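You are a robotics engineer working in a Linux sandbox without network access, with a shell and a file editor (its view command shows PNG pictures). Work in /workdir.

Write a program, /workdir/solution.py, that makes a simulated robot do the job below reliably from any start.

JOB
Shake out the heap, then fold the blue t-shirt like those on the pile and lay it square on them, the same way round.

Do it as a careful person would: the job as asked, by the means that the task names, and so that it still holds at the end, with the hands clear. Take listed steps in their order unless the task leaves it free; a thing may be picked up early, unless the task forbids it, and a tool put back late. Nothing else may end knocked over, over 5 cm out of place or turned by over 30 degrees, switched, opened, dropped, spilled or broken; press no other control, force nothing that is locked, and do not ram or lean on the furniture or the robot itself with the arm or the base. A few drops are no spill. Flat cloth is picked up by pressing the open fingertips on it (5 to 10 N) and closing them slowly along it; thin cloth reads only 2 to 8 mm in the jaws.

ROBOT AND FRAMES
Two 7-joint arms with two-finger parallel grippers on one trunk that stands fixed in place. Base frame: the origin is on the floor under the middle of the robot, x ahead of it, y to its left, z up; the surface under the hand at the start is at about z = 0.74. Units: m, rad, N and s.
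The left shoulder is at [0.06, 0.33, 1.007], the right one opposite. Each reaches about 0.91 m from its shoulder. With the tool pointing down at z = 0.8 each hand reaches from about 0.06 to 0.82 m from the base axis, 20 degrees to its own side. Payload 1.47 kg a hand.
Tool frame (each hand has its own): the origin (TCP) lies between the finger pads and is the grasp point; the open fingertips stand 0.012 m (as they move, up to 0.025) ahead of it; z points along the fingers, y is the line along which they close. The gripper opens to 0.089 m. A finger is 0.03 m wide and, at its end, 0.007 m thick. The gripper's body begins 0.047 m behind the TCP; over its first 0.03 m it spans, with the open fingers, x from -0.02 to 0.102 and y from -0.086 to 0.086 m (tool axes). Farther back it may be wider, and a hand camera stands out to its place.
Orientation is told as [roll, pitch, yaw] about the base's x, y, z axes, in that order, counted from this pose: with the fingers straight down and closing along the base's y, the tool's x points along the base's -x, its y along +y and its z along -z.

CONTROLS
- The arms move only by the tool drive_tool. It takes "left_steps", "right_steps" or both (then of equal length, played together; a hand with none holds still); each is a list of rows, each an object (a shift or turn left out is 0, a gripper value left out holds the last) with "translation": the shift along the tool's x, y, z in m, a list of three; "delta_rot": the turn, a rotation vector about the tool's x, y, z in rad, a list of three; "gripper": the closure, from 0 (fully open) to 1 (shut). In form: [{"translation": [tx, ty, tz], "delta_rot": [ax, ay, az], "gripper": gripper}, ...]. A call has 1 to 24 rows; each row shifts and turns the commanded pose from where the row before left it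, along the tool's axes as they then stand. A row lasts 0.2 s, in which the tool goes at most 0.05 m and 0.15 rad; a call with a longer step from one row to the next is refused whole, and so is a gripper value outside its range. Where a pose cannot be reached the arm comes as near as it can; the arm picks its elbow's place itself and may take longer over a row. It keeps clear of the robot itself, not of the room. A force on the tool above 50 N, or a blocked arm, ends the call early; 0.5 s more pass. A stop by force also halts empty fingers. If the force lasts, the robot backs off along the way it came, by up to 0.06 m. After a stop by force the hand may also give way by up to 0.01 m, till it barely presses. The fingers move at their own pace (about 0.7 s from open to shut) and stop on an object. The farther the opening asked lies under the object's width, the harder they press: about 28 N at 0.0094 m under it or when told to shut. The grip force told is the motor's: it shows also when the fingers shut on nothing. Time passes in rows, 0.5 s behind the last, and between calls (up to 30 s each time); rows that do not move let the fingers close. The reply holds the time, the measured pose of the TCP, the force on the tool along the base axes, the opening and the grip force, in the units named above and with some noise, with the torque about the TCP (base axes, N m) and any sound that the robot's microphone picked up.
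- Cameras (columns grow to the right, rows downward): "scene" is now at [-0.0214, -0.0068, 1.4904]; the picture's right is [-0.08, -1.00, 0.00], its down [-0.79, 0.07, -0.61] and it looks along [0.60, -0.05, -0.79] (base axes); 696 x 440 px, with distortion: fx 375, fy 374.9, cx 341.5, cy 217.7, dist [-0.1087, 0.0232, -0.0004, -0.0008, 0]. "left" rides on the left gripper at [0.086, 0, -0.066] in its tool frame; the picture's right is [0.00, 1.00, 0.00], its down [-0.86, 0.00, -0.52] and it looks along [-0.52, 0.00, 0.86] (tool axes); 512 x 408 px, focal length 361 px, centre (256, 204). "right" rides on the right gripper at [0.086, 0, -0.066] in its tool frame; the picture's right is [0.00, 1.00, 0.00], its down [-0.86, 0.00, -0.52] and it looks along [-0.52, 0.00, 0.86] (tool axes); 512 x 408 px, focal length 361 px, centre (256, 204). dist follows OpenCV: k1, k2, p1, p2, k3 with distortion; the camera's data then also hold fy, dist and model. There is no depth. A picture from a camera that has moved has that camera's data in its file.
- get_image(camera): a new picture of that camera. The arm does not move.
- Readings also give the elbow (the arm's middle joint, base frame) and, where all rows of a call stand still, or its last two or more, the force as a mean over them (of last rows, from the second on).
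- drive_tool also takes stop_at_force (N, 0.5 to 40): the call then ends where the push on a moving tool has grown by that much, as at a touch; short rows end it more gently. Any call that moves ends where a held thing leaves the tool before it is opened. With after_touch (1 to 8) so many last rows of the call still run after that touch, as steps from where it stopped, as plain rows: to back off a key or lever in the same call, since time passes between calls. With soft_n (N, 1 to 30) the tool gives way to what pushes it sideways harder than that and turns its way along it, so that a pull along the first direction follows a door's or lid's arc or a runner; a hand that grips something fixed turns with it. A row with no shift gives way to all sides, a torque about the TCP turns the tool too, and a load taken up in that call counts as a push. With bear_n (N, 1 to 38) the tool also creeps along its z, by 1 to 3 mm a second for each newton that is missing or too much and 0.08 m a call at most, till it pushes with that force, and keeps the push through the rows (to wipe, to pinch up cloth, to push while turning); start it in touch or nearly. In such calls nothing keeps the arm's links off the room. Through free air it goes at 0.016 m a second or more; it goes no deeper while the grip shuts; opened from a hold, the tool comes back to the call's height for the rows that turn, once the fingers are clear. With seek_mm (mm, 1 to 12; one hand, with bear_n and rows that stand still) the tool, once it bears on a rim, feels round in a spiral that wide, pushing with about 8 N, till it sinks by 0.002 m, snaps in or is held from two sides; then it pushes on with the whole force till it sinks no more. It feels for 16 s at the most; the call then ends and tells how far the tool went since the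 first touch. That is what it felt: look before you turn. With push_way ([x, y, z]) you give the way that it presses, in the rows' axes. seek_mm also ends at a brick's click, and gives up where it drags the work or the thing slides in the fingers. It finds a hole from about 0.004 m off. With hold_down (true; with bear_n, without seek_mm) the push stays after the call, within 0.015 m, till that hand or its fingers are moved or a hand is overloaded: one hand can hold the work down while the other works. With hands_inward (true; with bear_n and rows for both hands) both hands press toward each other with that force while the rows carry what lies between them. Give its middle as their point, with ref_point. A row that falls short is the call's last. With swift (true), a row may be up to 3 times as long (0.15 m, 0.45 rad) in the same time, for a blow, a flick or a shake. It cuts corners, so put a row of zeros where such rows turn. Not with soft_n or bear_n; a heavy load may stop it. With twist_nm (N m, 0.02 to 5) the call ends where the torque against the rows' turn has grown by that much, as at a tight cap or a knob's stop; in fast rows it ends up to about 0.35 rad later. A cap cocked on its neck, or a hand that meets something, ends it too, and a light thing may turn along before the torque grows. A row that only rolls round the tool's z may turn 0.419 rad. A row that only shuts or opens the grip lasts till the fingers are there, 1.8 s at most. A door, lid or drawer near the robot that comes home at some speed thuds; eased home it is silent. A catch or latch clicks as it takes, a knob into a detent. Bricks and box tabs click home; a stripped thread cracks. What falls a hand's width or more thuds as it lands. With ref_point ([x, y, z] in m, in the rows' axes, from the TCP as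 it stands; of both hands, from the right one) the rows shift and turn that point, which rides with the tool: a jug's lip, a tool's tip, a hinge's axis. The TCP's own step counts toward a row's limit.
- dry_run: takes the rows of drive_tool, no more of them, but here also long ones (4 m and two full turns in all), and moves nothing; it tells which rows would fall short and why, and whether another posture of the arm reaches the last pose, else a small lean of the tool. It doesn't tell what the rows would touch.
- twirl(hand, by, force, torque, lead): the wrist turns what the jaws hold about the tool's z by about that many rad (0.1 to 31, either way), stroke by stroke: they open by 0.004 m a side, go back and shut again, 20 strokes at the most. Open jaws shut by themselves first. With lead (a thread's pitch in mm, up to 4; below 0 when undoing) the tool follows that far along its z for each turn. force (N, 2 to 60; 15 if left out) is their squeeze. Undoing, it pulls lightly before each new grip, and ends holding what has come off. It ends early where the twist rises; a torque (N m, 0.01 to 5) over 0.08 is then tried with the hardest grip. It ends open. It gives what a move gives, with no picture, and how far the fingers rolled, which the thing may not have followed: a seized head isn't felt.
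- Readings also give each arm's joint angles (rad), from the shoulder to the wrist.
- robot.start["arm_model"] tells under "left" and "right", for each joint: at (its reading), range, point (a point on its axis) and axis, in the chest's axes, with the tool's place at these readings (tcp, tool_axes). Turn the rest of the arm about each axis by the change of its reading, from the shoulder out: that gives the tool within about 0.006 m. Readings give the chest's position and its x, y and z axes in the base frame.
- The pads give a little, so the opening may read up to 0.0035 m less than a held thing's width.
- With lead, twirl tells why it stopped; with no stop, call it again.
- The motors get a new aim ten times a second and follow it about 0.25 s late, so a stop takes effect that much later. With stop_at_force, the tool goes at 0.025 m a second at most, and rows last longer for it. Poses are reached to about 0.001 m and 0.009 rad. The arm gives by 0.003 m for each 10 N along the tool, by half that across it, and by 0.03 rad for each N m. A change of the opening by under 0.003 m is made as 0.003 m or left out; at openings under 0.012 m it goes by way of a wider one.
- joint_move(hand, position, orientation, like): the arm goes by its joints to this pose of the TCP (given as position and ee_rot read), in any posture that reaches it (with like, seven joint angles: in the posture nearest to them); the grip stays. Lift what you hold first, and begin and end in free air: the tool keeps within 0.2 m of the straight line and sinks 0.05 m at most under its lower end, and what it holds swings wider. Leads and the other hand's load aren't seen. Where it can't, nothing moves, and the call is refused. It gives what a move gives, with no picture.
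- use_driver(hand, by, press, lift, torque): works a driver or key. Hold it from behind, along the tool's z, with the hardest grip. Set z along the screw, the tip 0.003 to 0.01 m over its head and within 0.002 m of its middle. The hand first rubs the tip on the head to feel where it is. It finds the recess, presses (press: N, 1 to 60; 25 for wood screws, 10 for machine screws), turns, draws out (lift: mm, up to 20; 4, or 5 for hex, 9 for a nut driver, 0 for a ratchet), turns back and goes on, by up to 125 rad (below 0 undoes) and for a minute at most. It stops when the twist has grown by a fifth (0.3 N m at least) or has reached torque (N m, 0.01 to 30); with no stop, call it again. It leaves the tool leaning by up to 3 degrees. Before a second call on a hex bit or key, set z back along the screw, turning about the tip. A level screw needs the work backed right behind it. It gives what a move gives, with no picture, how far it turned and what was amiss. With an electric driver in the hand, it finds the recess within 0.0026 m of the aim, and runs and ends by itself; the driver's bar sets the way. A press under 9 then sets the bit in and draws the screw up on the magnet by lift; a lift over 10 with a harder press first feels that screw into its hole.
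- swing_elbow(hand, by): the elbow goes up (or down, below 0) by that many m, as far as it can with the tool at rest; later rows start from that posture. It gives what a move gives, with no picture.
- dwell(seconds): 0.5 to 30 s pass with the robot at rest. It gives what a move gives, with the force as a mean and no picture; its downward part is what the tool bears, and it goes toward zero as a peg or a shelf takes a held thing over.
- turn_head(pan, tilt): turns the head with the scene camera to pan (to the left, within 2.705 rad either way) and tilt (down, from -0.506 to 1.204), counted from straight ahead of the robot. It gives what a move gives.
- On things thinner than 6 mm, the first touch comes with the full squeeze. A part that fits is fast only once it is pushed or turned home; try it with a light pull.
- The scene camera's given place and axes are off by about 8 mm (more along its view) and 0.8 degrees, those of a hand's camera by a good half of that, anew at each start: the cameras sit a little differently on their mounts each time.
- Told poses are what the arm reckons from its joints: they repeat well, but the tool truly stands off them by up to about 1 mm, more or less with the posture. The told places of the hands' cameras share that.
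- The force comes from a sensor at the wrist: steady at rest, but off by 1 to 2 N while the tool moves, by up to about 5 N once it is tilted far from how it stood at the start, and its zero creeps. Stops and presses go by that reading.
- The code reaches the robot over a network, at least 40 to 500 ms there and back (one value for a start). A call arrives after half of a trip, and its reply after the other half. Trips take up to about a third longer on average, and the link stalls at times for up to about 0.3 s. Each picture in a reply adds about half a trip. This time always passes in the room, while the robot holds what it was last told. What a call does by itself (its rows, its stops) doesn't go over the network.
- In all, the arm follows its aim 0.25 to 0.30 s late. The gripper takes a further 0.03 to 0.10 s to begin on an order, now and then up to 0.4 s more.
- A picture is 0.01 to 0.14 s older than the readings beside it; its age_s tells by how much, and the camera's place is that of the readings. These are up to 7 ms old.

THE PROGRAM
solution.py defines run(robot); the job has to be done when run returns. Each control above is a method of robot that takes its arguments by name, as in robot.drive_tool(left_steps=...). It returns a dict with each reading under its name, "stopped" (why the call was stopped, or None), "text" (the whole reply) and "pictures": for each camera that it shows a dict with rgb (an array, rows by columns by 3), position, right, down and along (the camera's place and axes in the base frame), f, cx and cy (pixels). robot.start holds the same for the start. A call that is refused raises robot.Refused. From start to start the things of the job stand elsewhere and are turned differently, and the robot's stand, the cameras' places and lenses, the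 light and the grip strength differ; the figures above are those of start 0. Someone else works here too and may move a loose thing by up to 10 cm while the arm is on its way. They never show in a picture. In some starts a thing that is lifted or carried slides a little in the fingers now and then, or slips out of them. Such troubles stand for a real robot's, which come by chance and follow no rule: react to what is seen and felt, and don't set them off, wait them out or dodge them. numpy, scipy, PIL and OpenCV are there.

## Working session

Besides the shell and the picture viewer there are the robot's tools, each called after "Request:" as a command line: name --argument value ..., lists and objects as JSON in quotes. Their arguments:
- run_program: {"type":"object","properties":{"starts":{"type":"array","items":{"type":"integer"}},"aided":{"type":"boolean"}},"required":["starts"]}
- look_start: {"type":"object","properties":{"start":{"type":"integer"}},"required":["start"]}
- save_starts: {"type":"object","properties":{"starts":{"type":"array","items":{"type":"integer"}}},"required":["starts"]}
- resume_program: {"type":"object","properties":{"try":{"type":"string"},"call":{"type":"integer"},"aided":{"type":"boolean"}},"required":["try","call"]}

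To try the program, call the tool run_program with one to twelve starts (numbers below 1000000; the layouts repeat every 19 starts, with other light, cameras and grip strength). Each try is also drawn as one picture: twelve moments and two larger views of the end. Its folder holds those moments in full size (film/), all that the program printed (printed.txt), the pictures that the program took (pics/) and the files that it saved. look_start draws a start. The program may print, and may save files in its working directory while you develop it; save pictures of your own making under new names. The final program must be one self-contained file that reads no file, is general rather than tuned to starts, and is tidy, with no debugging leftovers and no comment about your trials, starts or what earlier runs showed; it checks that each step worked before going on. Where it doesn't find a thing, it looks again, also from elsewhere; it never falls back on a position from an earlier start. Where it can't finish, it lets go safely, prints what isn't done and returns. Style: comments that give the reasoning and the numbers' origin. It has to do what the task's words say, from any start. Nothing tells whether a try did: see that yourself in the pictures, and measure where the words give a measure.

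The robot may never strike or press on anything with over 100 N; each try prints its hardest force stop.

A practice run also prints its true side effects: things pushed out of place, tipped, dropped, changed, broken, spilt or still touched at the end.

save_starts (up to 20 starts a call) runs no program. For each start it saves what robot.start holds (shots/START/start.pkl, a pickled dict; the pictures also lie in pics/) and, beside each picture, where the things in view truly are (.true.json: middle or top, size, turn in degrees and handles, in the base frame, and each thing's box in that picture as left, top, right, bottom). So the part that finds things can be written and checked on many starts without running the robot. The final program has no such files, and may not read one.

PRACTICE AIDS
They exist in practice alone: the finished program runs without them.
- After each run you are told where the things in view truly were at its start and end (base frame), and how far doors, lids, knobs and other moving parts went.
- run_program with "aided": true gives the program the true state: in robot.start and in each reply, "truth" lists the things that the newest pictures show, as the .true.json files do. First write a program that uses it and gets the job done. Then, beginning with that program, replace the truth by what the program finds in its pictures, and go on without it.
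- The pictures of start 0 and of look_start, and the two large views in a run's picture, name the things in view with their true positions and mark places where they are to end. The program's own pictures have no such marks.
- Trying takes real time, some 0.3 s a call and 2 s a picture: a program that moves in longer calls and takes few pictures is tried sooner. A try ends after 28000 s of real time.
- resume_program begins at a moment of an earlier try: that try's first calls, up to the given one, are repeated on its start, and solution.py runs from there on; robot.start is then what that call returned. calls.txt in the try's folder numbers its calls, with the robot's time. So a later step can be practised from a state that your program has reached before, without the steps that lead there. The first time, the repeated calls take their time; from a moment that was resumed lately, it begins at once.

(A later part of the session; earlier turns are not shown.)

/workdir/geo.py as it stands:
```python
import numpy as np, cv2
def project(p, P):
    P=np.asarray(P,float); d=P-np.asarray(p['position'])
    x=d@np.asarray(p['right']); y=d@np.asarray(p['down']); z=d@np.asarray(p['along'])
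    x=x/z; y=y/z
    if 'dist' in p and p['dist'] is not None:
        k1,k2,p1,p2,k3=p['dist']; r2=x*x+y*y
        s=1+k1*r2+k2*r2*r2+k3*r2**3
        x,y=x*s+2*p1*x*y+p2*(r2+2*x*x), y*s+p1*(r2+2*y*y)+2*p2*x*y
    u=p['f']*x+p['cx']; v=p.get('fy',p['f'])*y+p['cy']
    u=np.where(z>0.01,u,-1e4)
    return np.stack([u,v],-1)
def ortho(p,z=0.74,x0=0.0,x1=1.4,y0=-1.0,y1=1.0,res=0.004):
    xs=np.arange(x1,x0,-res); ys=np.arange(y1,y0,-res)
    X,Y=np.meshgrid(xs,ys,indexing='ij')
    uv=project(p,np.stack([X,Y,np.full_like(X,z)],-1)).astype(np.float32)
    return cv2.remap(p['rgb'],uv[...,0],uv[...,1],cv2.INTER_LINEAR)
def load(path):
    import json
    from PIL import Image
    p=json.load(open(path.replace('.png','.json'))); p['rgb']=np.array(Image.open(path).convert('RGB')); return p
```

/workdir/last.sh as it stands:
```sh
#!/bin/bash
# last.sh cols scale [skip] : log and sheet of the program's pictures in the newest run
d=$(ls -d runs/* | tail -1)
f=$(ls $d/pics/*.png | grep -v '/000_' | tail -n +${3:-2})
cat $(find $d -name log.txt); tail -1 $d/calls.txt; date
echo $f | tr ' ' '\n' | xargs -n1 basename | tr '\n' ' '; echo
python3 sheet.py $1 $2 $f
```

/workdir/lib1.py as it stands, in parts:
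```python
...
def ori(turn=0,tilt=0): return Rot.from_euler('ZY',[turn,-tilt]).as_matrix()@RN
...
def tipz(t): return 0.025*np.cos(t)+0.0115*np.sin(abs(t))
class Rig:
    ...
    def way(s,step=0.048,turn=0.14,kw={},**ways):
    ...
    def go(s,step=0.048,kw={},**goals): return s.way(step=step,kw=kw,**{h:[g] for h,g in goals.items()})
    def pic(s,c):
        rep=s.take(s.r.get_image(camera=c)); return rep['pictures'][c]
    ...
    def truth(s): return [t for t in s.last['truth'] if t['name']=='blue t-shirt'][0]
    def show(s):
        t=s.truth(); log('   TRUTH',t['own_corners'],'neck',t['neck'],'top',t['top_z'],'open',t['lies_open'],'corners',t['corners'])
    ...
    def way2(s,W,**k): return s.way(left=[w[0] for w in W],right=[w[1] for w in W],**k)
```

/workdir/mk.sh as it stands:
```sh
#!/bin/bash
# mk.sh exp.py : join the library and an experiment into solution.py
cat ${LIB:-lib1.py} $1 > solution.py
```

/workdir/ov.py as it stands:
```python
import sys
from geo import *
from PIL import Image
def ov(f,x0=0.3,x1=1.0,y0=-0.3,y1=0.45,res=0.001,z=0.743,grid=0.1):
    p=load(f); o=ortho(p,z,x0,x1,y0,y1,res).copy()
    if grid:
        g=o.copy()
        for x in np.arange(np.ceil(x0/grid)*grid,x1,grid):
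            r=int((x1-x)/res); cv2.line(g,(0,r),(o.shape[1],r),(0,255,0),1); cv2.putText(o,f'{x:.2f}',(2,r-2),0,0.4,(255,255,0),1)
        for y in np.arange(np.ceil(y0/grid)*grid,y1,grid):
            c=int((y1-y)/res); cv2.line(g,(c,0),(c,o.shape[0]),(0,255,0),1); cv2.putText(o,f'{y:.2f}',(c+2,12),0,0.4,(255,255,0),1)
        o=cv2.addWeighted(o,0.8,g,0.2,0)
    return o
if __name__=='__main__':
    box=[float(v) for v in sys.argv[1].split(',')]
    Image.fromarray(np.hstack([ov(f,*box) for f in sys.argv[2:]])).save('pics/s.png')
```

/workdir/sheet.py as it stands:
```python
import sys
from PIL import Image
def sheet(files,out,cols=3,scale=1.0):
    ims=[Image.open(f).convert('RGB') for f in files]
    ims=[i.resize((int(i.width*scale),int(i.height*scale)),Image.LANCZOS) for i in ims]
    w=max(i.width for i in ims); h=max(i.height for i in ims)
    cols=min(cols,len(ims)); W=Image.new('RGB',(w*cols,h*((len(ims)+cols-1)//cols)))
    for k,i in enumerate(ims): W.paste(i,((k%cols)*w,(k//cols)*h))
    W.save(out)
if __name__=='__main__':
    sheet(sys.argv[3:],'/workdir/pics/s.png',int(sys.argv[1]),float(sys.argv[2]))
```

```bash
cd /workdir; ls runs; ls runs/014_start0 runs/014_start0/pics; cat runs/014_start0/calls.txt | cut -c1-150; cat e11.py; cat e10.py; cat e9.py
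```

```text
002_start1
003_start0
004_start0
004_start1
005_start0
006_start0
007_start0
008_start0
009_start0
009_start11
009_start14
009_start17
009_start4
009_start6
010_start0
011_start0
012_start0
013_start0
014_start0
runs/014_start0:
calls.txt
film
film.png
log.txt
pics
printed.txt
solution.py

runs/014_start0/pics:
066_scene.json
066_scene.png
072_scene.json
072_scene.png
074_scene.json
074_scene.png
076_scene.json
076_scene.png
079_scene.json
079_scene.png
1 2.3 s drive_tool
2 3.4 s drive_tool
3 4.5 s drive_tool
4 12.2 s drive_tool
5 12.3 s get_image
6 16.2 s drive_tool
7 17.6 s turn_head
8 17.7 s get_image
9 20.4 s drive_tool
10 22.4 s dwell
11 22.6 s get_image
12 24.7 s dwell
13 24.8 s get_image
14 30.4 s drive_tool
15 31.8 s turn_head
16 31.9 s get_image
17 35.3 s drive_tool
18 35.4 s get_image
19 37.4 s drive_tool
20 37.5 s get_image
21 38.5 s drive_tool
22 38.6 s get_image
23 42.0 s drive_tool
24 43.4 s turn_head
25 43.5 s get_image
26 46.1 s drive_tool
27 46.2 s get_image
28 51.0 s drive_tool
29 52.2 s drive_tool
30 55.1 s drive_tool
31 56.5 s turn_head
32 56.6 s get_image
33 60.8 s joint_move
34 64.5 s joint_move
35 68.2 s drive_tool
36 69.8 s drive_tool
37 73.6 s drive_tool
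38 76.7 s drive_tool
39 81.3 s drive_tool
40 82.6 s drive_tool
41 87.0 s drive_tool
42 88.3 s turn_head
43 88.4 s get_image
44 93.8 s drive_tool
45 95.3 s drive_tool
46 99.6 s drive_tool
47 99.7 s get_image
48 103.2 s drive_tool
49 103.3 s get_image
50 106.7 s drive_tool
51 106.8 s get_image
52 108.1 s drive_tool
53 111.0 s drive_tool
54 111.1 s get_image
def arc(g,h,dst,peak,n=6):
    p,R=g.pose[h]; dst=np.array(dst,float); out=[]
    turn=np.arctan2(-R[1,1],-R[0,1])-np.pi/2
    turn=np.arctan2(R[0,1],-R[1,1]); t0=np.arccos(-R[2,2])
    for k in range(1,n+1):
        a=np.pi*k/n; f=(1-np.cos(a))/2
        q=p+(dst-p)*f+UP*peak*np.sin(a)
        out.append((q,R))
    return out
def run(robot):
    g=Rig(robot); yc=0.083
    for sg,far,near,tip,turn in ((1,'left','right',(0.553,0.283),0.6),(-1,'right','left',(0.553,-0.148),-0.1)):
        hem=(0.868,yc+sg*0.147)
        g.pinch(**{far:(*hem,0.0 if sg>0 else 0.15,TZ),near:(*tip,turn,TZ)},lift=0.08)
        pf=g.pose[far][0]; pn=g.pose[near][0]
        g.way(step=0.035,**{far:arc(g,far,[pf[0],pf[1]-sg*0.085,pf[2]+0.008],0.04),near:arc(g,near,[0.54,yc-sg*0.015,pn[2]+0.012],0.09)})
        g.go(left=(None,None,0.7),right=(None,None,0.7))
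        g.way(**{h:[(g.pose[h][0]+[0,-sg*0.015,0.003],),(g.pose[h][0]+[0,-sg*0.02,0.07],),([0.6,0.4*s,1.0],ori(0,0.2))] for h,s in (('left',1),('right',-1))})
        g.pic('scene'); g.show()
def run(robot):
    g=Rig(robot); w=0.112; y=0.083
    g.pinch(left=(0.452,y+w,0.25,TZ),right=(0.452,y-w,-0.25,TZ),lift=0.06)
    g.pic('left')
    w=0.107; y=0.06
    g.way2([g.two(0.5,0.95,0.1,w,y,0),g.two(0.55,1.26,0.6,w,y,0.3),g.two(0.28,1.24,0.2,w,y,0.3)])
    g.way2([g.two(0.28+0.56*k/6,1.24-0.465*k/6,0.2,w,y,0.3+k/12) for k in range(1,7)])
    g.pic('left')
    g.go(left=(None,None,0.6),right=(None,None,0.6))
    g.park({h:[(g.pose[h][0]+[0.02,0,0.003],),(g.pose[h][0]+[0.02,0,0.06],)] for h in HANDS})
    g.pic('scene'); g.show()
def run(robot):
    g=Rig(robot); w=0.143; y=0.08
    g.way2([g.two(0.5,1.26,0.6,w,y,0.7),g.two(0.28,1.24,0.2,w,y,0.5)])
    g.way2([g.two(0.28+0.57*k/6,1.24-0.465*k/6,0.2,w,y,0.5+k/12) for k in range(1,7)])
    g.go(left=(None,None,0.5),right=(None,None,0.5))
    g.park({h:[(g.pose[h][0]+[0,0,0.06],)] for h in HANDS})
    g.head(0.1,1.0)
    g.pic('scene'); g.show()
```

View /workdir/start0/pics/000_scene.png

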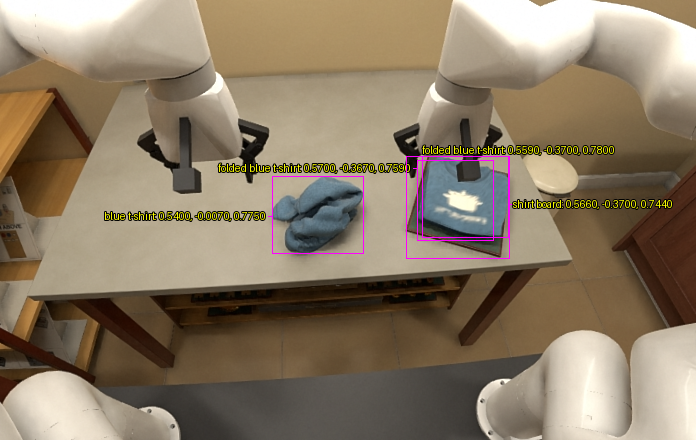

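View /workdir/pics/s.png

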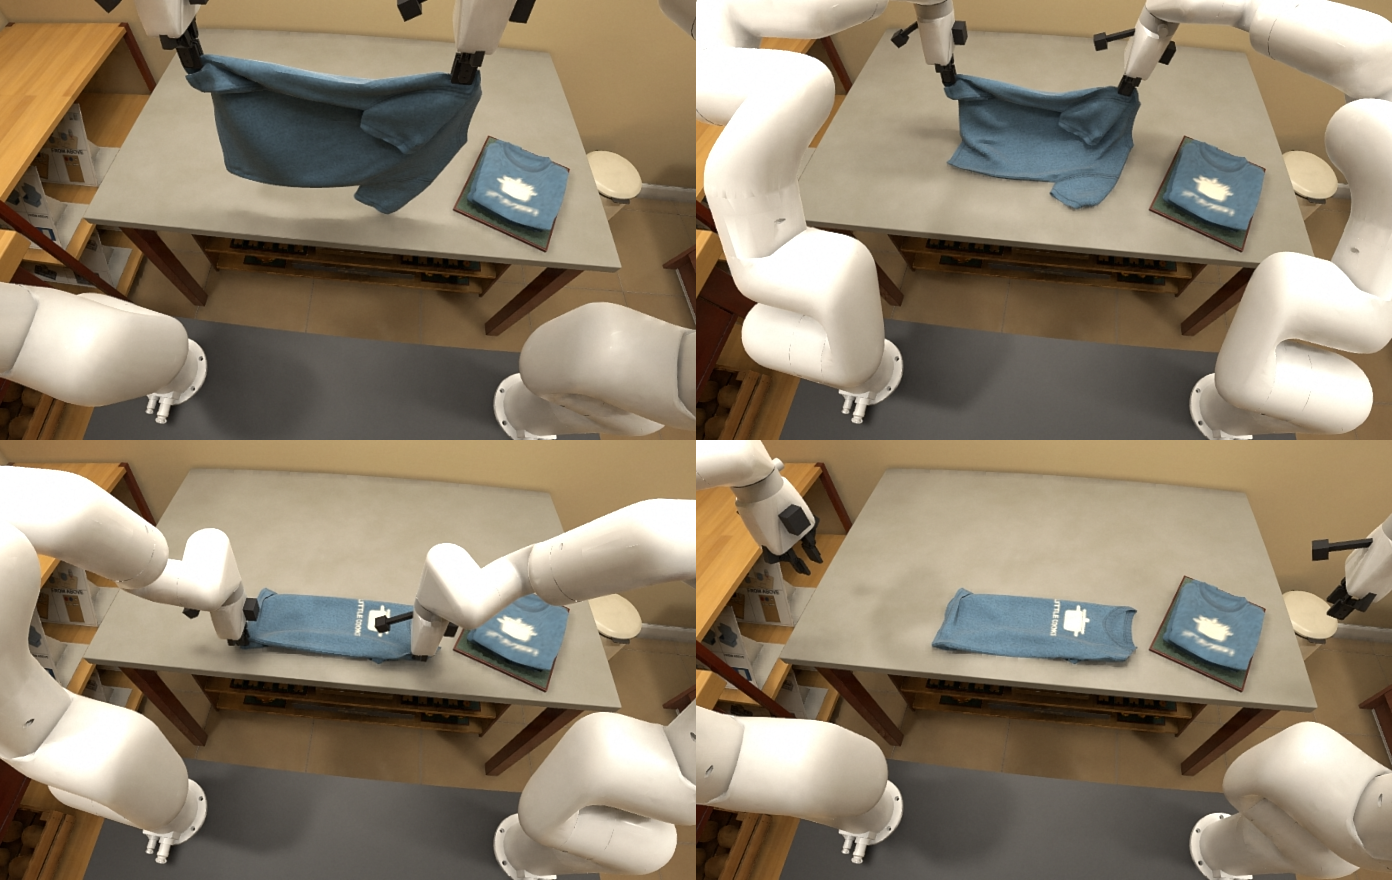

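```bash
cd /workdir; python3 - <<'E'
import pickle,json,glob
s=pickle.load(open('shots/0/start.pkl','rb'))
for j in s['arm_model']['left']['joints'] if 'joints' in s['arm_model']['left'] else [s['arm_model']['left']]: print(j)
print({k:v for k,v in s['arm_model']['left'].items() if k!='joints'})
f=glob.glob('shots/0/pics/*scene.true.json')[0]
for t in json.load(open(f)) if isinstance(json.load(open(f)),list) else json.load(open(f)).items(): print(t)
E
cat runs/014_start0/log.txt | tail -8
cat > e13.py <<'E'
def lean(R,dirn,t):
    ax=np.array([np.sin(dirn),-np.cos(dirn),0])
    return Rot.from_rotvec(ax*t).as_matrix()@R
def pinch2(g,lift=0.07,opening=0.04,**at):
    W={};C={}
    for h,(x,y,turn,t,z) in at.items():
        p=np.array([x,y,z+tipz(t)-0.0015]); R=ori(turn,t); p[:2]-=R[:2,2]*0.025
        W[h]=[(p+lift*UP,R,1-opening/0.089),(p,R),(None,)]; C[h]=(p+0.0015*UP,R,1.0)
    g.way(**W); g.go(**C)
def run(robot):
    g=Rig(robot); Y=0.075
    g.go(left=([0.62,0.25,0.9],ori(0,0)),right=([0.42,-0.15,0.9],ori(0,0.5)))
    pinch2(g,left=(0.603,Y,0,-0.1,TZ+0.002),right=(0.455,Y,0,0.5,TZ+0.002))
    w=0.076
    def bar(x,y,a,h,tl=-0.1,tr=0.5):
        d=np.array([np.cos(a),np.sin(a),0]); c=np.array([x,y,TZ+h]); o=[]
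        for s,t in ((1,tl),(-1,tr)):
            R=ori(a,t); o.append((c+s*w*d-0.025*R[:,2],R))
        return o
    g.way2([bar(0.53,Y,0,0.12)]); g.pic('scene')
    g.way2([bar(0.53,Y,0,0.28)]); g.pic('scene')
    A=np.pi/2
    g.way2([bar(0.68,Y,A,0.27,-0.3,0.3)]); g.pic('scene'); g.show()
    g.way2([bar(0.66,Y,A,0.235,-0.3,0.3),bar(0.58,Y,A,0.18,-0.3,0.3),bar(0.42,Y,A,0.02,-0.3,0.3)],step=0.035)
    g.pic('scene')
    g.go(left=(None,None,0.7),right=(None,None,0.7))
    g.way(**{h:[(g.pose[h][0]+[-0.015,0,0.07],),([0.45,0.5*s,1.0],ori(A*0.5,0))] for h,s in (('left',1),('right',-1))})
    g.pic('scene'); g.show()
E
./mk.sh e13.py
```

```text
{'at': [0.77423, -0.39985, -0.17017, 2.05862, -0.06615, 1.47742, -2.51659], 'range': [[-3.05433, 3.05433], [-2.02458, 2.05949], [-3.05433, 3.05433], [-0.05236, 3.15905], [-3.05433, 3.05433], [-1.65806, 3.10669], [-3.05433, 3.05433]], 'point': [[0.06, 0.33, 0.0], [0.06, 0.33, 0.0], [-0.0215, 0.4097, 0.2699], [0.0188, 0.3828, 0.29], [0.3044, 0.1836, 0.3352], [0.3044, 0.1836, 0.3352], [0.3662, 0.1392, 0.2382]], 'axis': [[0.0, 0.0, -1.0], [0.6992, 0.7149, 0.0], [0.2783, -0.2722, -0.9211], [0.5776, 0.8137, -0.0659], [-0.8083, 0.5813, 0.0929], [0.5839, 0.8119, -0.0001], [-0.0002, 0.0003, 1.0]], 'slides': [False, False, False, False, False, False, False], 'tcp': [0.3662, 0.1392, 0.0884], 'tool_axes': [[-1.0, -0.0015, -0.0002], [-0.0015, 1.0, -0.0003], [0.0002, -0.0003, -1.0]]}
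{'at': [0.77423, -0.39985, -0.17017, 2.05862, -0.06615, 1.47742, -2.51659], 'range': [[-3.05433, 3.05433], [-2.02458, 2.05949], [-3.05433, 3.05433], [-0.05236, 3.15905], [-3.05433, 3.05433], [-1.65806, 3.10669], [-3.05433, 3.05433]], 'point': [[0.06, 0.33, 0.0], [0.06, 0.33, 0.0], [-0.0215, 0.4097, 0.2699], [0.0188, 0.3828, 0.29], [0.3044, 0.1836, 0.3352], [0.3044, 0.1836, 0.3352], [0.3662, 0.1392, 0.2382]], 'axis': [[0.0, 0.0, -1.0], [0.6992, 0.7149, 0.0], [0.2783, -0.2722, -0.9211], [0.5776, 0.8137, -0.0659], [-0.8083, 0.5813, 0.0929], [0.5839, 0.8119, -0.0001], [-0.0002, 0.0003, 1.0]], 'slides': [False, False, False, False, False, False, False], 'tcp': [0.3662, 0.1392, 0.0884], 'tool_axes': [[-1.0, -0.0015, -0.0002], [-0.0015, 1.0, -0.0003], [0.0002, -0.0003, -1.0]]}
('time_s', 0.0)
('things', [{'name': 'blue t-shirt', 'centre': [0.54, -0.007, 0.775], 'corners': [[0.447, 0.067, 0.743], [0.553, -0.107, 0.8], [0.628, -0.049, 0.771], [0.58, 0.11, 0.743]], 'top_z': 0.842, 'own_corners': [[0.538, -0.072, 0.741], [0.515, -0.007, 0.741], [0.593, 0.087, 0.741], [0.585, -0.001, 0.741]], 'lies_open': 0.17, 'neck': [0.567, -0.002, 0.816], 'box': [272, 176, 363, 253]}, {'name': 'folded blue t-shirt', 'centre': [0.559, -0.37, 0.78], 'size': [0.215, 0.244, 0.021], 'yaw': -113.0, 'tilt': 0, 'foot_top_z': [0.77, 0.79], 'box': [422, 156, 508, 237]}, {'name': 'folded blue t-shirt', 'centre': [0.57, -0.367, 0.759], 'size': [0.215, 0.244, 0.021], 'yaw': -115.0, 'tilt': 0, 'foot_top_z': [0.747, 0.771], 'box': [417, 160, 493, 240]}, {'name': 'shirt board', 'centre': [0.566, -0.37, 0.744], 'size': [0.23, 0.28, 0.009], 'yaw': -114.0, 'tilt': 0, 'foot_top_z': [0.74, 0.749], 'box': [406, 156, 509, 258]}])
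  t=106.7/128 l [0.4458, 0.2834, 0.7802] e [ 1 -1  0] F [0.3, 0.1, -0.1] w 0.0036
  t=106.7/128 r [0.4478, -0.1232, 0.7816] e [3 1 2] F [0.2, 0.5, 0.4] w 0.004
   TRUTH [[0.545, 0.293, 0.742], [0.469, 0.284, 0.741], [0.571, -0.082, 0.748], [0.456, -0.057, 0.741]] neck [0.537, -0.169, 0.742] top 0.778 open 0.44 corners [[0.457, -0.163, 0.757], [0.592, -0.183, 0.754], [0.622, 0.266, 0.75], [0.437, 0.297, 0.749]]
  t=108.1/138 l [0.4457, 0.2834, 0.7801] e [ 1 -1  0] F [0.2, 0.2, -0.2] w 0.0268
  t=108.1/138 r [0.4478, -0.1232, 0.7815] e [3 1 1] F [0.2, 0.3, 0.3] w 0.0268
  t=111.0/145 l [0.4506, 0.4996, 1.0001] e [1 0 0] F [0.2, 0.2, -0.3] w 0.0268
  t=111.0/145 r [0.4509, -0.5007, 1.0019] e [ 1 -1  2] F [0.4, 0.2, 0.2] w 0.0268
   TRUTH [[0.546, 0.293, 0.742], [0.47, 0.284, 0.742], [0.572, -0.082, 0.748], [0.457, -0.057, 0.741]] neck [0.538, -0.17, 0.742] top 0.774 open 0.46 corners [[0.436, -0.149, 0.771], [0.593, -0.183, 0.754], [0.623, 0.265, 0.749], [0.437, 0.302, 0.754]]
```

Request:
resume_program --try "014_start0" --call 54 --aided true

```text
start 0: the program ran to its end; ended at 132 s after 14 calls; force stops 0; side effects: none; picture: runs/015_start0/film.png
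truly, at the start (base frame, m): blue t-shirt middle [0.54, -0.007, 0.775], its own corners (two of the hem, then the upper outer ends) [[0.538, -0.072, 0.741], [0.515, -0.007, 0.741], [0.593, 0.087, 0.741], [0.585, -0.001, 0.741]], the middle of its top edge [0.567, -0.002, 0.816], 17% lying open; folded blue t-shirt middle [0.559, -0.37, 0.78], turned -113.0 degrees; folded blue t-shirt middle [0.57, -0.367, 0.759], turned -115.0 degrees; shirt board middle [0.566, -0.37, 0.744], turned -114.0 degrees
truly, at the end (base frame, m): blue t-shirt middle [0.52, 0.075, 0.754], its own corners (two of the hem, then the upper outer ends) [[0.625, 0.135, 0.742], [0.594, -0.044, 0.742], [0.6, 0.036, 0.75], [0.591, 0.053, 0.743]], the middle of its top edge [0.645, 0.108, 0.742], 31% lying open; folded blue t-shirt middle [0.559, -0.37, 0.78], turned -113.0 degrees; folded blue t-shirt middle [0.57, -0.367, 0.759], turned -115.0 degrees; shirt board middle [0.566, -0.37, 0.744], turned -114.0 degrees
```

```bash
cd /workdir; ./last.sh 3 0.8
```

```text
  t=114.1/2 l [0.6199, 0.25, 0.8992] e [ 0  0 -1] F [0.3, 0.4, -0.1] w 0.0268
  t=114.1/2 r [0.4188, -0.1495, 0.8974] e [-1  1 -3] F [0.0, 0.3, 0.6] w 0.0268
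  t=116.5/7 l [0.6048, 0.0742, 0.7674] e [-1 -1  1] F [0.2, 0.2, 3.6] w 0.04
  t=116.5/7 r [0.4429, 0.0763, 0.7697] e [0 1 2] F [-1.1, -0.3, 11.3] w 0.0404
  t=117.9/17 l [0.6046, 0.0743, 0.7684] e [-1 -1  0] F [-0.5, 0.6, 3.1] w 0.0053
  t=117.9/17 r [0.4431, 0.0763, 0.7707] e [0 1 1] F [-0.5, 0.1, 9.8] w 0.0053
  t=119.1/30 l [0.6076, 0.0753, 0.8834] e [-1  0 -1] F [0.2, -0.1, 0.7] w 0.0048
  t=119.1/30 r [0.4407, 0.0753, 0.8777] e [-1  0 -4] F [0.2, -0.1, 0.3] w 0.004
  t=121.0/59 l [0.608, 0.0747, 1.0446] e [0 0 0] F [0.1, 0.0, -0.3] w 0.0043
  t=121.0/59 r [0.4408, 0.0753, 1.0386] e [-1  0 -3] F [0.2, 0.1, 0.3] w 0.004
  t=124.3/98 l [0.68, 0.1582, 1.0326] e [ 0  0 -1] F [0.0, 0.2, -0.6] w 0.004
  t=124.3/98 r [0.6789, -0.0073, 1.0309] e [-1  1 -3] F [0.3, 0.2, 0.2] w 0.0036
   TRUTH [[0.668, 0.136, 0.775], [0.654, -0.036, 0.789], [0.698, 0.045, 0.819], [0.671, 0.057, 0.806]] neck [0.714, 0.113, 0.778] top 1.028 open 0.12 corners [[0.637, -0.029, 0.792], [0.696, -0.049, 0.81], [0.757, 0.161, 0.799], [0.632, 0.169, 0.798]]
  t=127.5/127 l [0.4186, 0.1592, 0.7842] e [-1  1  0] F [0.4, 0.1, -0.1] w 0.004
  t=127.5/127 r [0.4185, -0.0099, 0.7812] e [-2 -2 -3] F [0.7, 0.8, 1.8] w 0.004
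  t=128.7/137 l [0.4186, 0.1591, 0.7841] e [-1  1  0] F [0.2, 0.4, -0.1] w 0.0271
  t=128.7/137 r [0.4184, -0.01, 0.7811] e [-2 -2 -3] F [0.3, 0.5, 0.4] w 0.0268
  t=132.0/143 l [0.4497, 0.5006, 0.9997] e [0 1 0] F [-0.1, 0.2, -0.2] w 0.0271
  t=132.0/143 r [0.4492, -0.4996, 1.0005] e [-1  0  0] F [-0.1, 0.3, 0.2] w 0.0268
   TRUTH [[0.625, 0.135, 0.742], [0.594, -0.044, 0.742], [0.6, 0.036, 0.75], [0.591, 0.053, 0.743]] neck [0.645, 0.108, 0.742] top 0.78 open 0.31 corners [[0.405, 0.155, 0.763], [0.408, -0.02, 0.751], [0.609, -0.052, 0.75], [0.635, 0.198, 0.761]]
68 132.1 s get_image
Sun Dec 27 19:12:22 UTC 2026
087_scene.png 089_scene.png 091_scene.png 093_scene.png 096_scene.png 
```

View /workdir/pics/s.png

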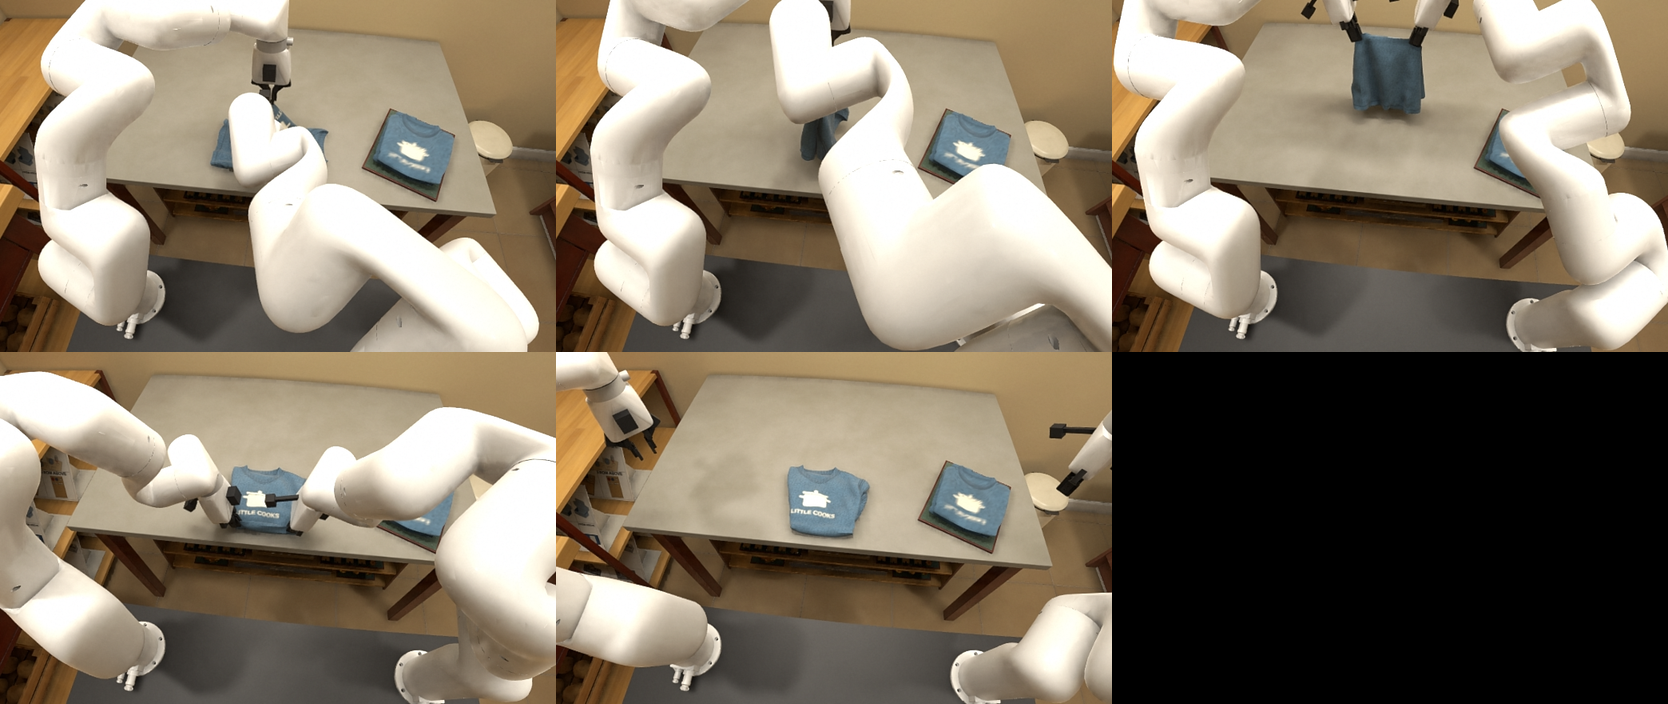

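```bash
cd /workdir; python3 - <<'E'
from PIL import Image
a=Image.open('runs/015_start0/pics/096_scene.png').crop((250,110,600,260)).resize((1400,600),Image.LANCZOS)
b=Image.open('runs/015_start0/pics/091_scene.png').crop((240,20,440,170)).resize((700,525),Image.LANCZOS)
f=Image.open('runs/015_start0/film.png'); print(f.size)
W=Image.new('RGB',(1400,1125)); W.paste(a,(0,0)); W.paste(b,(0,600)); W.save('pics/s.png')
E
ls runs/015_start0/film
```

```text
(1280, 1000)
00_88s.png
01_94s.png
02_100s.png
03_107s.png
04_111s.png
05_118s.png
06_119s.png
07_121s.png
08_124s.png
09_128s.png
10_132s.png
11_132s.png
```

View /workdir/pics/s.png

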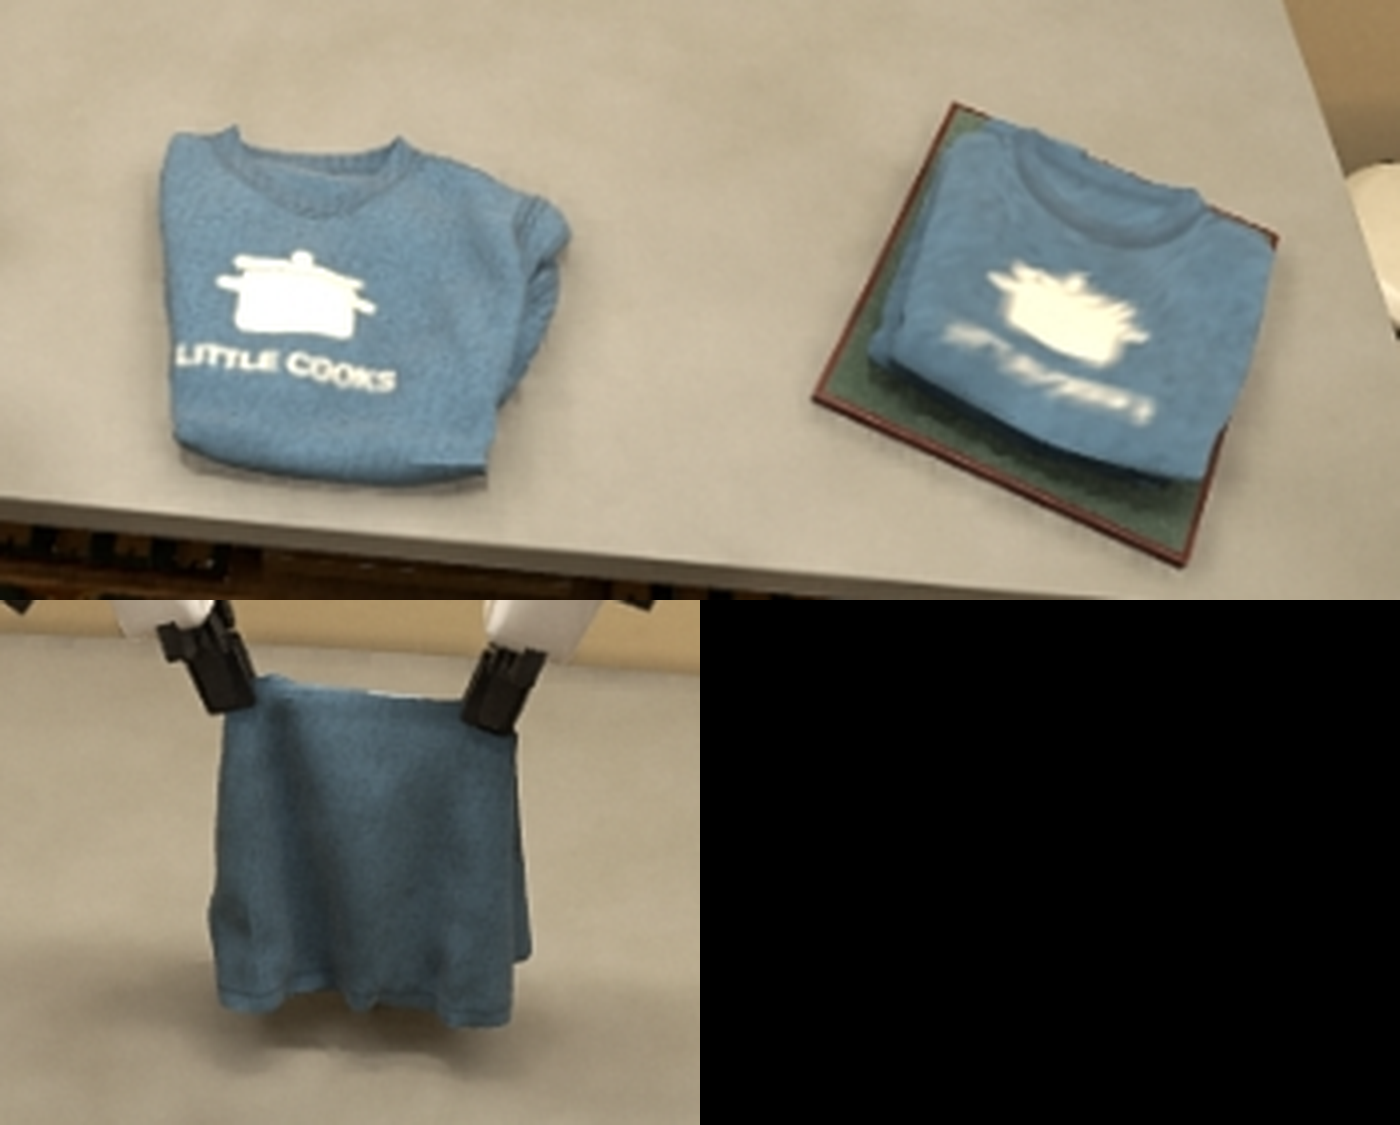

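View /workdir/runs/015_start0/film.png

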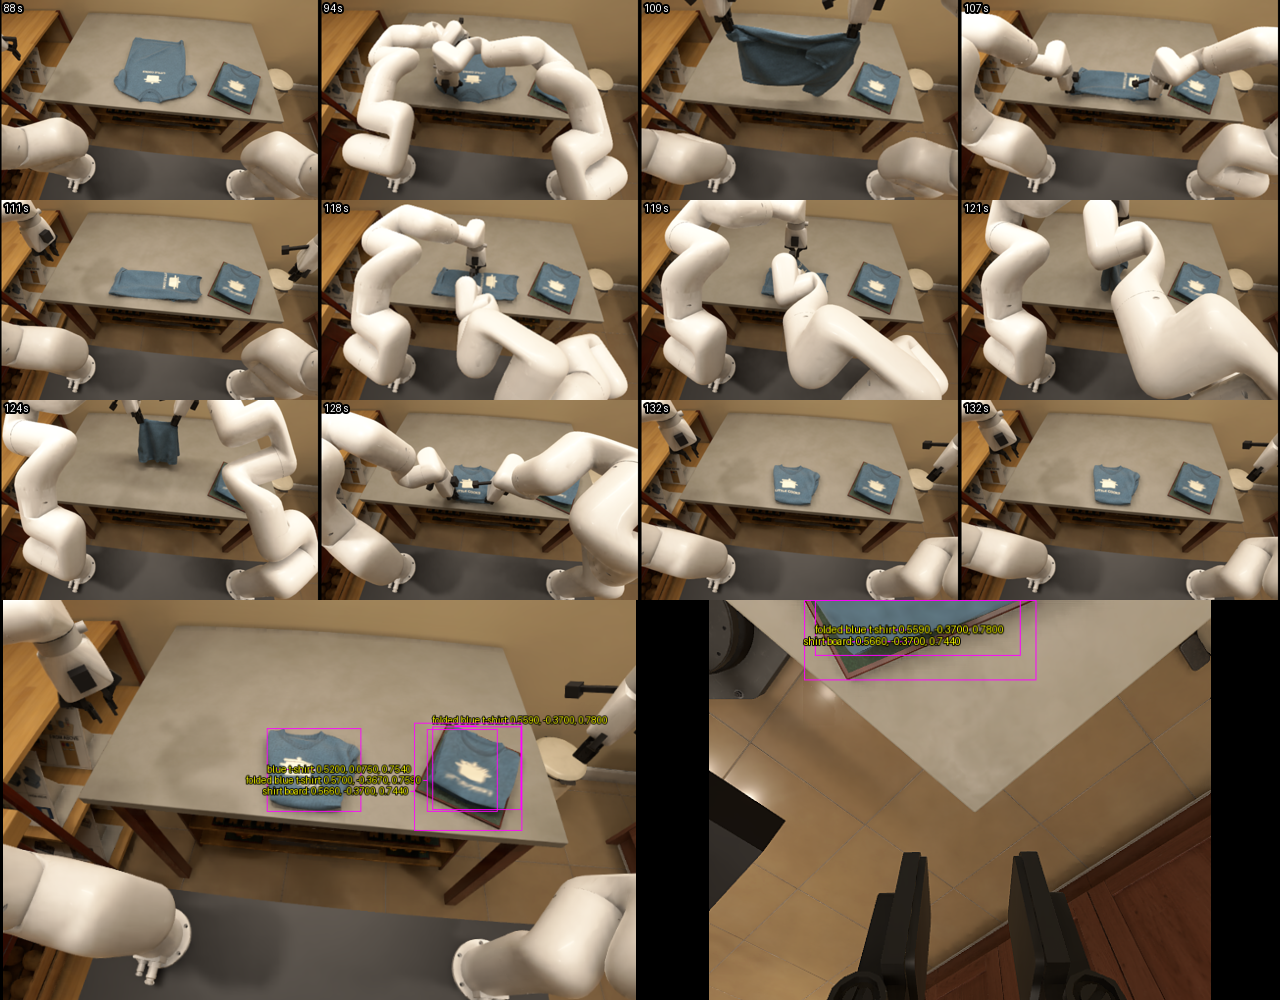

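```bash
cd /workdir; cat >> lib1.py <<'E'
def lean(R,dirn,t):
    ax=np.array([np.sin(dirn),-np.cos(dirn),0])
    return Rot.from_rotvec(ax*t).as_matrix()@R
def pinch2(g,lift=0.07,opening=0.04,**at):
    W={};C={}
    for h,(x,y,turn,t,z) in at.items():
        p=np.array([x,y,z+tipz(t)-0.0015]); R=ori(turn,t); p[:2]-=R[:2,2]*0.025
        W[h]=[(p+lift*UP,R,1-opening/0.089),(p,R),(None,)]; C[h]=(p+0.0015*UP,R,1.0)
    g.way(**W); g.go(**C)
E
cat > e14.py <<'E'
def run(robot):
    g=Rig(robot)
    w=0.208
    def bar(x,y,a,h,tl=0,tr=0):
        d=np.array([np.cos(a),np.sin(a),0]); c=np.array([x,y,TZ+h])
        return [(c+w*d,ori(a,tl)),(c-w*d,ori(a,tr))]
    A=np.pi/2; Y=0.06
    g.way2([bar(0.52,Y,A,0.375),bar(0.65,Y,A,0.275,0,0),bar(0.71,Y,A,0.225,-0.0,0.2)],step=0.04)
    g.way2([bar(0.64,Y,A,0.18),bar(0.445,Y,A,0.04)],step=0.035)
    g.go(left=(None,None,0.7),right=(None,None,0.7))
    g.way(**{h:[(g.pose[h][0]+[0,0,0.07],),([0.45,0.5*s,1.0],ori(A*0.5,0))] for h,s in (('left',1),('right',-1))})
    g.pic('scene'); g.show()
    t=g.truth(); Y=t['neck'][1]+0.235; xc=0.437+0.105; w=0.088
    g.go(left=([0.63,0.25,0.9],ori(0,0)),right=([0.42,-0.15,0.9],ori(0,0.4)))
    pinch2(g,left=(xc+w,Y,0,-0.0,TZ+0.002),right=(xc-w,Y,0,0.4,TZ+0.004))
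    def bar(y,h,tl=0,tr=0.4):
        c=np.array([xc,y,TZ+h]); o=[]
        for s,t in ((1,tl),(-1,tr)):
            R=ori(0,t); o.append((c+[s*(w+0.002),0,0]-0.025*R[:,2],R))
        return o
    g.way2([bar(Y-0.03,0.08),bar(Y-0.06,0.13)],step=0.035)
    g.way2([bar(Y+0.17,0.13),bar(Y+0.33,0.02)],step=0.035)
    g.go(left=(None,None,0.7),right=(None,None,0.7))
    g.way(**{h:[(g.pose[h][0]+[0,0.015,0.07],),([0.45,0.62*s,1.05],ori(0,0))] for h,s in (('left',1),('right',-1))})
    g.pic('scene'); g.show()
E
./mk.sh e14.py
python3 - <<'E'
import json,glob,numpy as np
for i in range(19):
    T=json.load(open(glob.glob(f'/workdir/shots/{i}/pics/*scene.true.json')[0]))['things']
    p=[t for t in T if t['name'].startswith('folded')]; p=max(p,key=lambda t:t['centre'][2]) if p else None
    h=[t for t in T if t['name']=='blue t-shirt'][0]
    print(i,p and (p['centre'][:2],p['yaw']+90),h['centre'][:2])
E
```

```text
0 ([0.559, -0.37], -23.0) [0.54, -0.007]
1 ([0.45, -0.347], -12.0) [0.546, 0.014]
2 ([0.552, -0.362], 0.0) [0.643, -0.052]
3 ([0.548, -0.29], -9.0) [0.608, 0.019]
4 ([0.431, -0.336], -7.0) [0.413, -0.01]
5 ([0.425, -0.427], -8.0) [0.529, -0.112]
6 ([0.437, -0.57], -4.0) [0.549, -0.273]
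7 ([0.544, -0.357], 5.0) [0.651, -0.083]
8 ([0.45, -0.354], 0.0) [0.491, -0.087]
9 ([0.443, -0.368], 8.0) [0.487, -0.068]
10 ([0.503, -0.324], -1.0) [0.553, -0.048]
11 ([0.469, -0.439], 18.0) [0.535, -0.099]
12 ([0.514, -0.293], 19.0) [0.584, 0.042]
13 ([0.493, -0.367], -5.0) [0.586, -0.084]
14 ([0.47, -0.216], -10.0) [0.563, 0.158]
15 ([0.474, -0.378], 23.0) [0.572, -0.01]
16 ([0.381, -0.335], 0.0) [0.533, 0.03]
17 ([0.579, -0.185], 15.0) [0.639, 0.185]
18 ([0.517, -0.34], -5.0) [0.522, -0.042]
```

Request:
resume_program --try "014_start0" --call 47 --aided true

```text
start 0: the program crashed; ended at 122 s after 10 calls; force stops 0; side effects: class tee is still touched; picture: runs/016_start0/film.png
truly, at the start (base frame, m): blue t-shirt middle [0.54, -0.007, 0.775], its own corners (two of the hem, then the upper outer ends) [[0.538, -0.072, 0.741], [0.515, -0.007, 0.741], [0.593, 0.087, 0.741], [0.585, -0.001, 0.741]], the middle of its top edge [0.567, -0.002, 0.816], 17% lying open; folded blue t-shirt middle [0.559, -0.37, 0.78], turned -113.0 degrees; folded blue t-shirt middle [0.57, -0.367, 0.759], turned -115.0 degrees; shirt board middle [0.566, -0.37, 0.744], turned -114.0 degrees
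truly, at the end (base frame, m): blue t-shirt middle [0.537, 0.261, 0.758], its own corners (two of the hem, then the upper outer ends) [[0.57, 0.277, 0.741], [0.484, 0.269, 0.742], [0.56, 0.213, 0.758], [0.499, 0.216, 0.749]], the middle of its top edge [0.554, 0.129, 0.742], 28% lying open
Traceback (most recent call last):
  File "solution.py", line 115, in run
    g.way2([bar(Y+0.17,0.13),bar(Y+0.33,0.02)],step=0.035)
    ~~~~~~^^^^^^^^^^^^^^^^^^^^^^^^^^^^^^^^^^^^^^^^^^^^^^^^
  File "solution.py", line 84, in way2
    def way2(s,W,**k): return s.way(left=[w[0] for w in W],right=[w[1] for w in W],**k)
                              ~~~~~^^^^^^^^^^^^^^^^^^^^^^^^^^^^^^^^^^^^^^^^^^^^^^^^^^^^
  File "solution.py", line 58, in way
    return s.play(paths,**kw)
           ~~~~~~^^^^^^^^^^^^
  File "solution.py", line 44, in play
    if not kw.get('stop_at_force'): raise RuntimeError('short')
                                    ^^^^^^^^^^^^^^^^^^^^^^^^^^^
RuntimeError: short
```

```bash
cd /workdir; ./last.sh 3 0.8 | grep -v '  t='; d=$(ls -d runs/* | tail -1); python3 ov.py 0.3,0.8,-0.3,0.55,0.001 $(ls $d/pics/*.png | tail -2)
```

```text
   TRUTH [[0.564, 0.282, 0.742], [0.467, 0.272, 0.742], [0.557, -0.097, 0.746], [0.473, -0.084, 0.741]] neck [0.538, -0.191, 0.742] top 0.769 open 0.57 corners [[0.43, 0.286, 0.754], [0.431, -0.171, 0.76], [0.631, -0.183, 0.75], [0.634, 0.285, 0.747]]
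  SHORT None ['right hand out of reach, approached as far as the arm can: row 12 (row 12: the arm is stretched; short by 0.014 m and 0.0 rad)']
57 122.1 s drive_tool
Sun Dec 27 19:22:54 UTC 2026
078_scene.png 
```

View /workdir/pics/s.png

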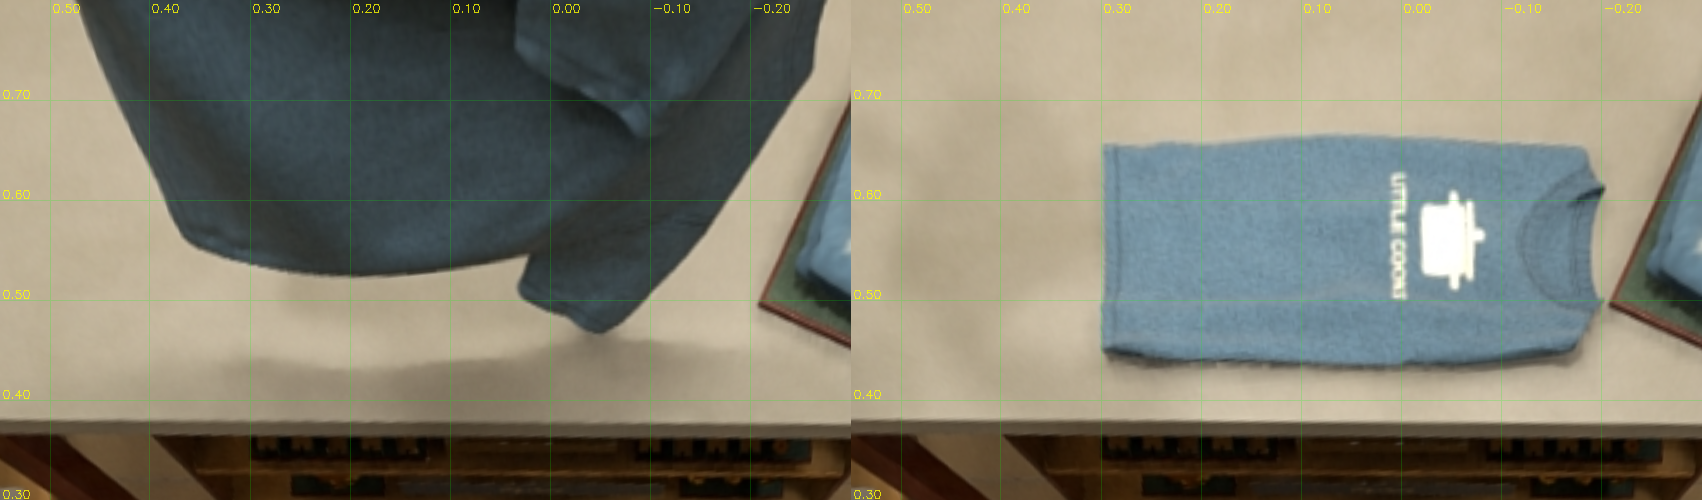

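```bash
cd /workdir; cat > e15.py <<'E'
def run(robot):
    g=Rig(robot)
    g.go(left=(None,None,0.7),right=(None,None,0.7))
    g.way(**{h:[(g.pose[h][0]+[0,0.0,0.07],),([0.45,0.62*s,1.05],ori(0,0))] for h,s in (('left',1),('right',-1))})
    g.pic('scene'); g.show()
E
./mk.sh e15.py; tail -5 runs/016_start0/log.txt
```

```text
  t=118.7/174 l [0.6329, -0.015, 0.8943] e [ 1  1 -1] F [-0.3, 0.2, -0.3] w 0.0048
  t=118.7/174 r [0.4426, -0.0167, 0.8928] e [ 0 -1  0] F [0.3, 0.4, 0.2] w 0.0043
  t=122.1/244 l [0.6312, 0.3492, 0.803] e [ -1 -25  18] F [-0.1, 0.3, -0.2] w 0.0048
  t=122.1/244 r [0.4413, 0.3345, 0.8097] e [ -1 -39  27] F [0.1, 0.1, 0.5] w 0.0043
  SHORT None ['right hand out of reach, approached as far as the arm can: row 12 (row 12: the arm is stretched; short by 0.014 m and 0.0 rad)']
```

Request:
resume_program --try "016_start0" --call 57 --aided true

```text
start 0: the program crashed; ended at 125 s after 2 calls; force stops 0; side effects: none; picture: runs/017_start0/film.png
truly, at the start (base frame, m): blue t-shirt middle [0.54, -0.007, 0.775], its own corners (two of the hem, then the upper outer ends) [[0.538, -0.072, 0.741], [0.515, -0.007, 0.741], [0.593, 0.087, 0.741], [0.585, -0.001, 0.741]], the middle of its top edge [0.567, -0.002, 0.816], 17% lying open; folded blue t-shirt middle [0.559, -0.37, 0.78], turned -113.0 degrees; folded blue t-shirt middle [0.57, -0.367, 0.759], turned -115.0 degrees; shirt board middle [0.566, -0.37, 0.744], turned -114.0 degrees
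truly, at the end (base frame, m): blue t-shirt middle [0.537, 0.261, 0.755], its own corners (two of the hem, then the upper outer ends) [[0.57, 0.277, 0.741], [0.484, 0.269, 0.742], [0.56, 0.213, 0.758], [0.499, 0.216, 0.749]], the middle of its top edge [0.554, 0.129, 0.742], 29% lying open
Traceback (most recent call last):
  File "solution.py", line 97, in run
    g.way(**{h:[(g.pose[h][0]+[0,0.0,0.07],),([0.45,0.62*s,1.05],ori(0,0))] for h,s in (('left',1),('right',-1))})
    ~~~~~^^^^^^^^^^^^^^^^^^^^^^^^^^^^^^^^^^^^^^^^^^^^^^^^^^^^^^^^^^^^^^^^^^^^^^^^^^^^^^^^^^^^^^^^^^^^^^^^^^^^^^^^^
  File "solution.py", line 58, in way
    return s.play(paths,**kw)
           ~~~~~~^^^^^^^^^^^^
  File "solution.py", line 44, in play
    if not kw.get('stop_at_force'): raise RuntimeError('short')
                                    ^^^^^^^^^^^^^^^^^^^^^^^^^^^
RuntimeError: short
```

```bash
cd /workdir; ./last.sh 3 0.8 1| grep -v '  t='; d=$(ls -d runs/* | tail -1); python3 ov.py 0.3,0.8,-0.1,0.55,0.0007 $(ls $d/pics/*.png | tail -1)
```

```text
  SHORT None ['right hand out of reach, approached as far as the arm can: row 2 (row 2: the arm is stretched; short by 0.023 m and 0.0 rad)']
59 124.7 s drive_tool
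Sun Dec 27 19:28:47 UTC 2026
ls: cannot access 'runs/017_start0/pics/*.png': No such file or directory
basename: missing operand
Try 'basename --help' for more information.
Traceback (most recent call last):
  File "/workdir/sheet.py", line 11, in <module>
    sheet(sys.argv[3:],'/workdir/pics/s.png',int(sys.argv[1]),float(sys.argv[2]))
    ~~~~~^^^^^^^^^^^^^^^^^^^^^^^^^^^^^^^^^^^^^^^^^^^^^^^^^^^^^^^^^^^^^^^^^^^^^^^^
  File "/workdir/sheet.py", line 6, in sheet
    w=max(i.width for i in ims); h=max(i.height for i in ims)
ValueError: max() iterable argument is empty
ls: cannot access 'runs/017_start0/pics/*.png': No such file or directory
Traceback (most recent call last):
  File "/workdir/ov.py", line 16, in <module>
    Image.fromarray(np.hstack([ov(f,*box) for f in sys.argv[2:]])).save('pics/s.png')
                    ~~~~~~~~~^^^^^^^^^^^^^^^^^^^^^^^^^^^^^^^^^^^^
ValueError: need at least one array to concatenate
```

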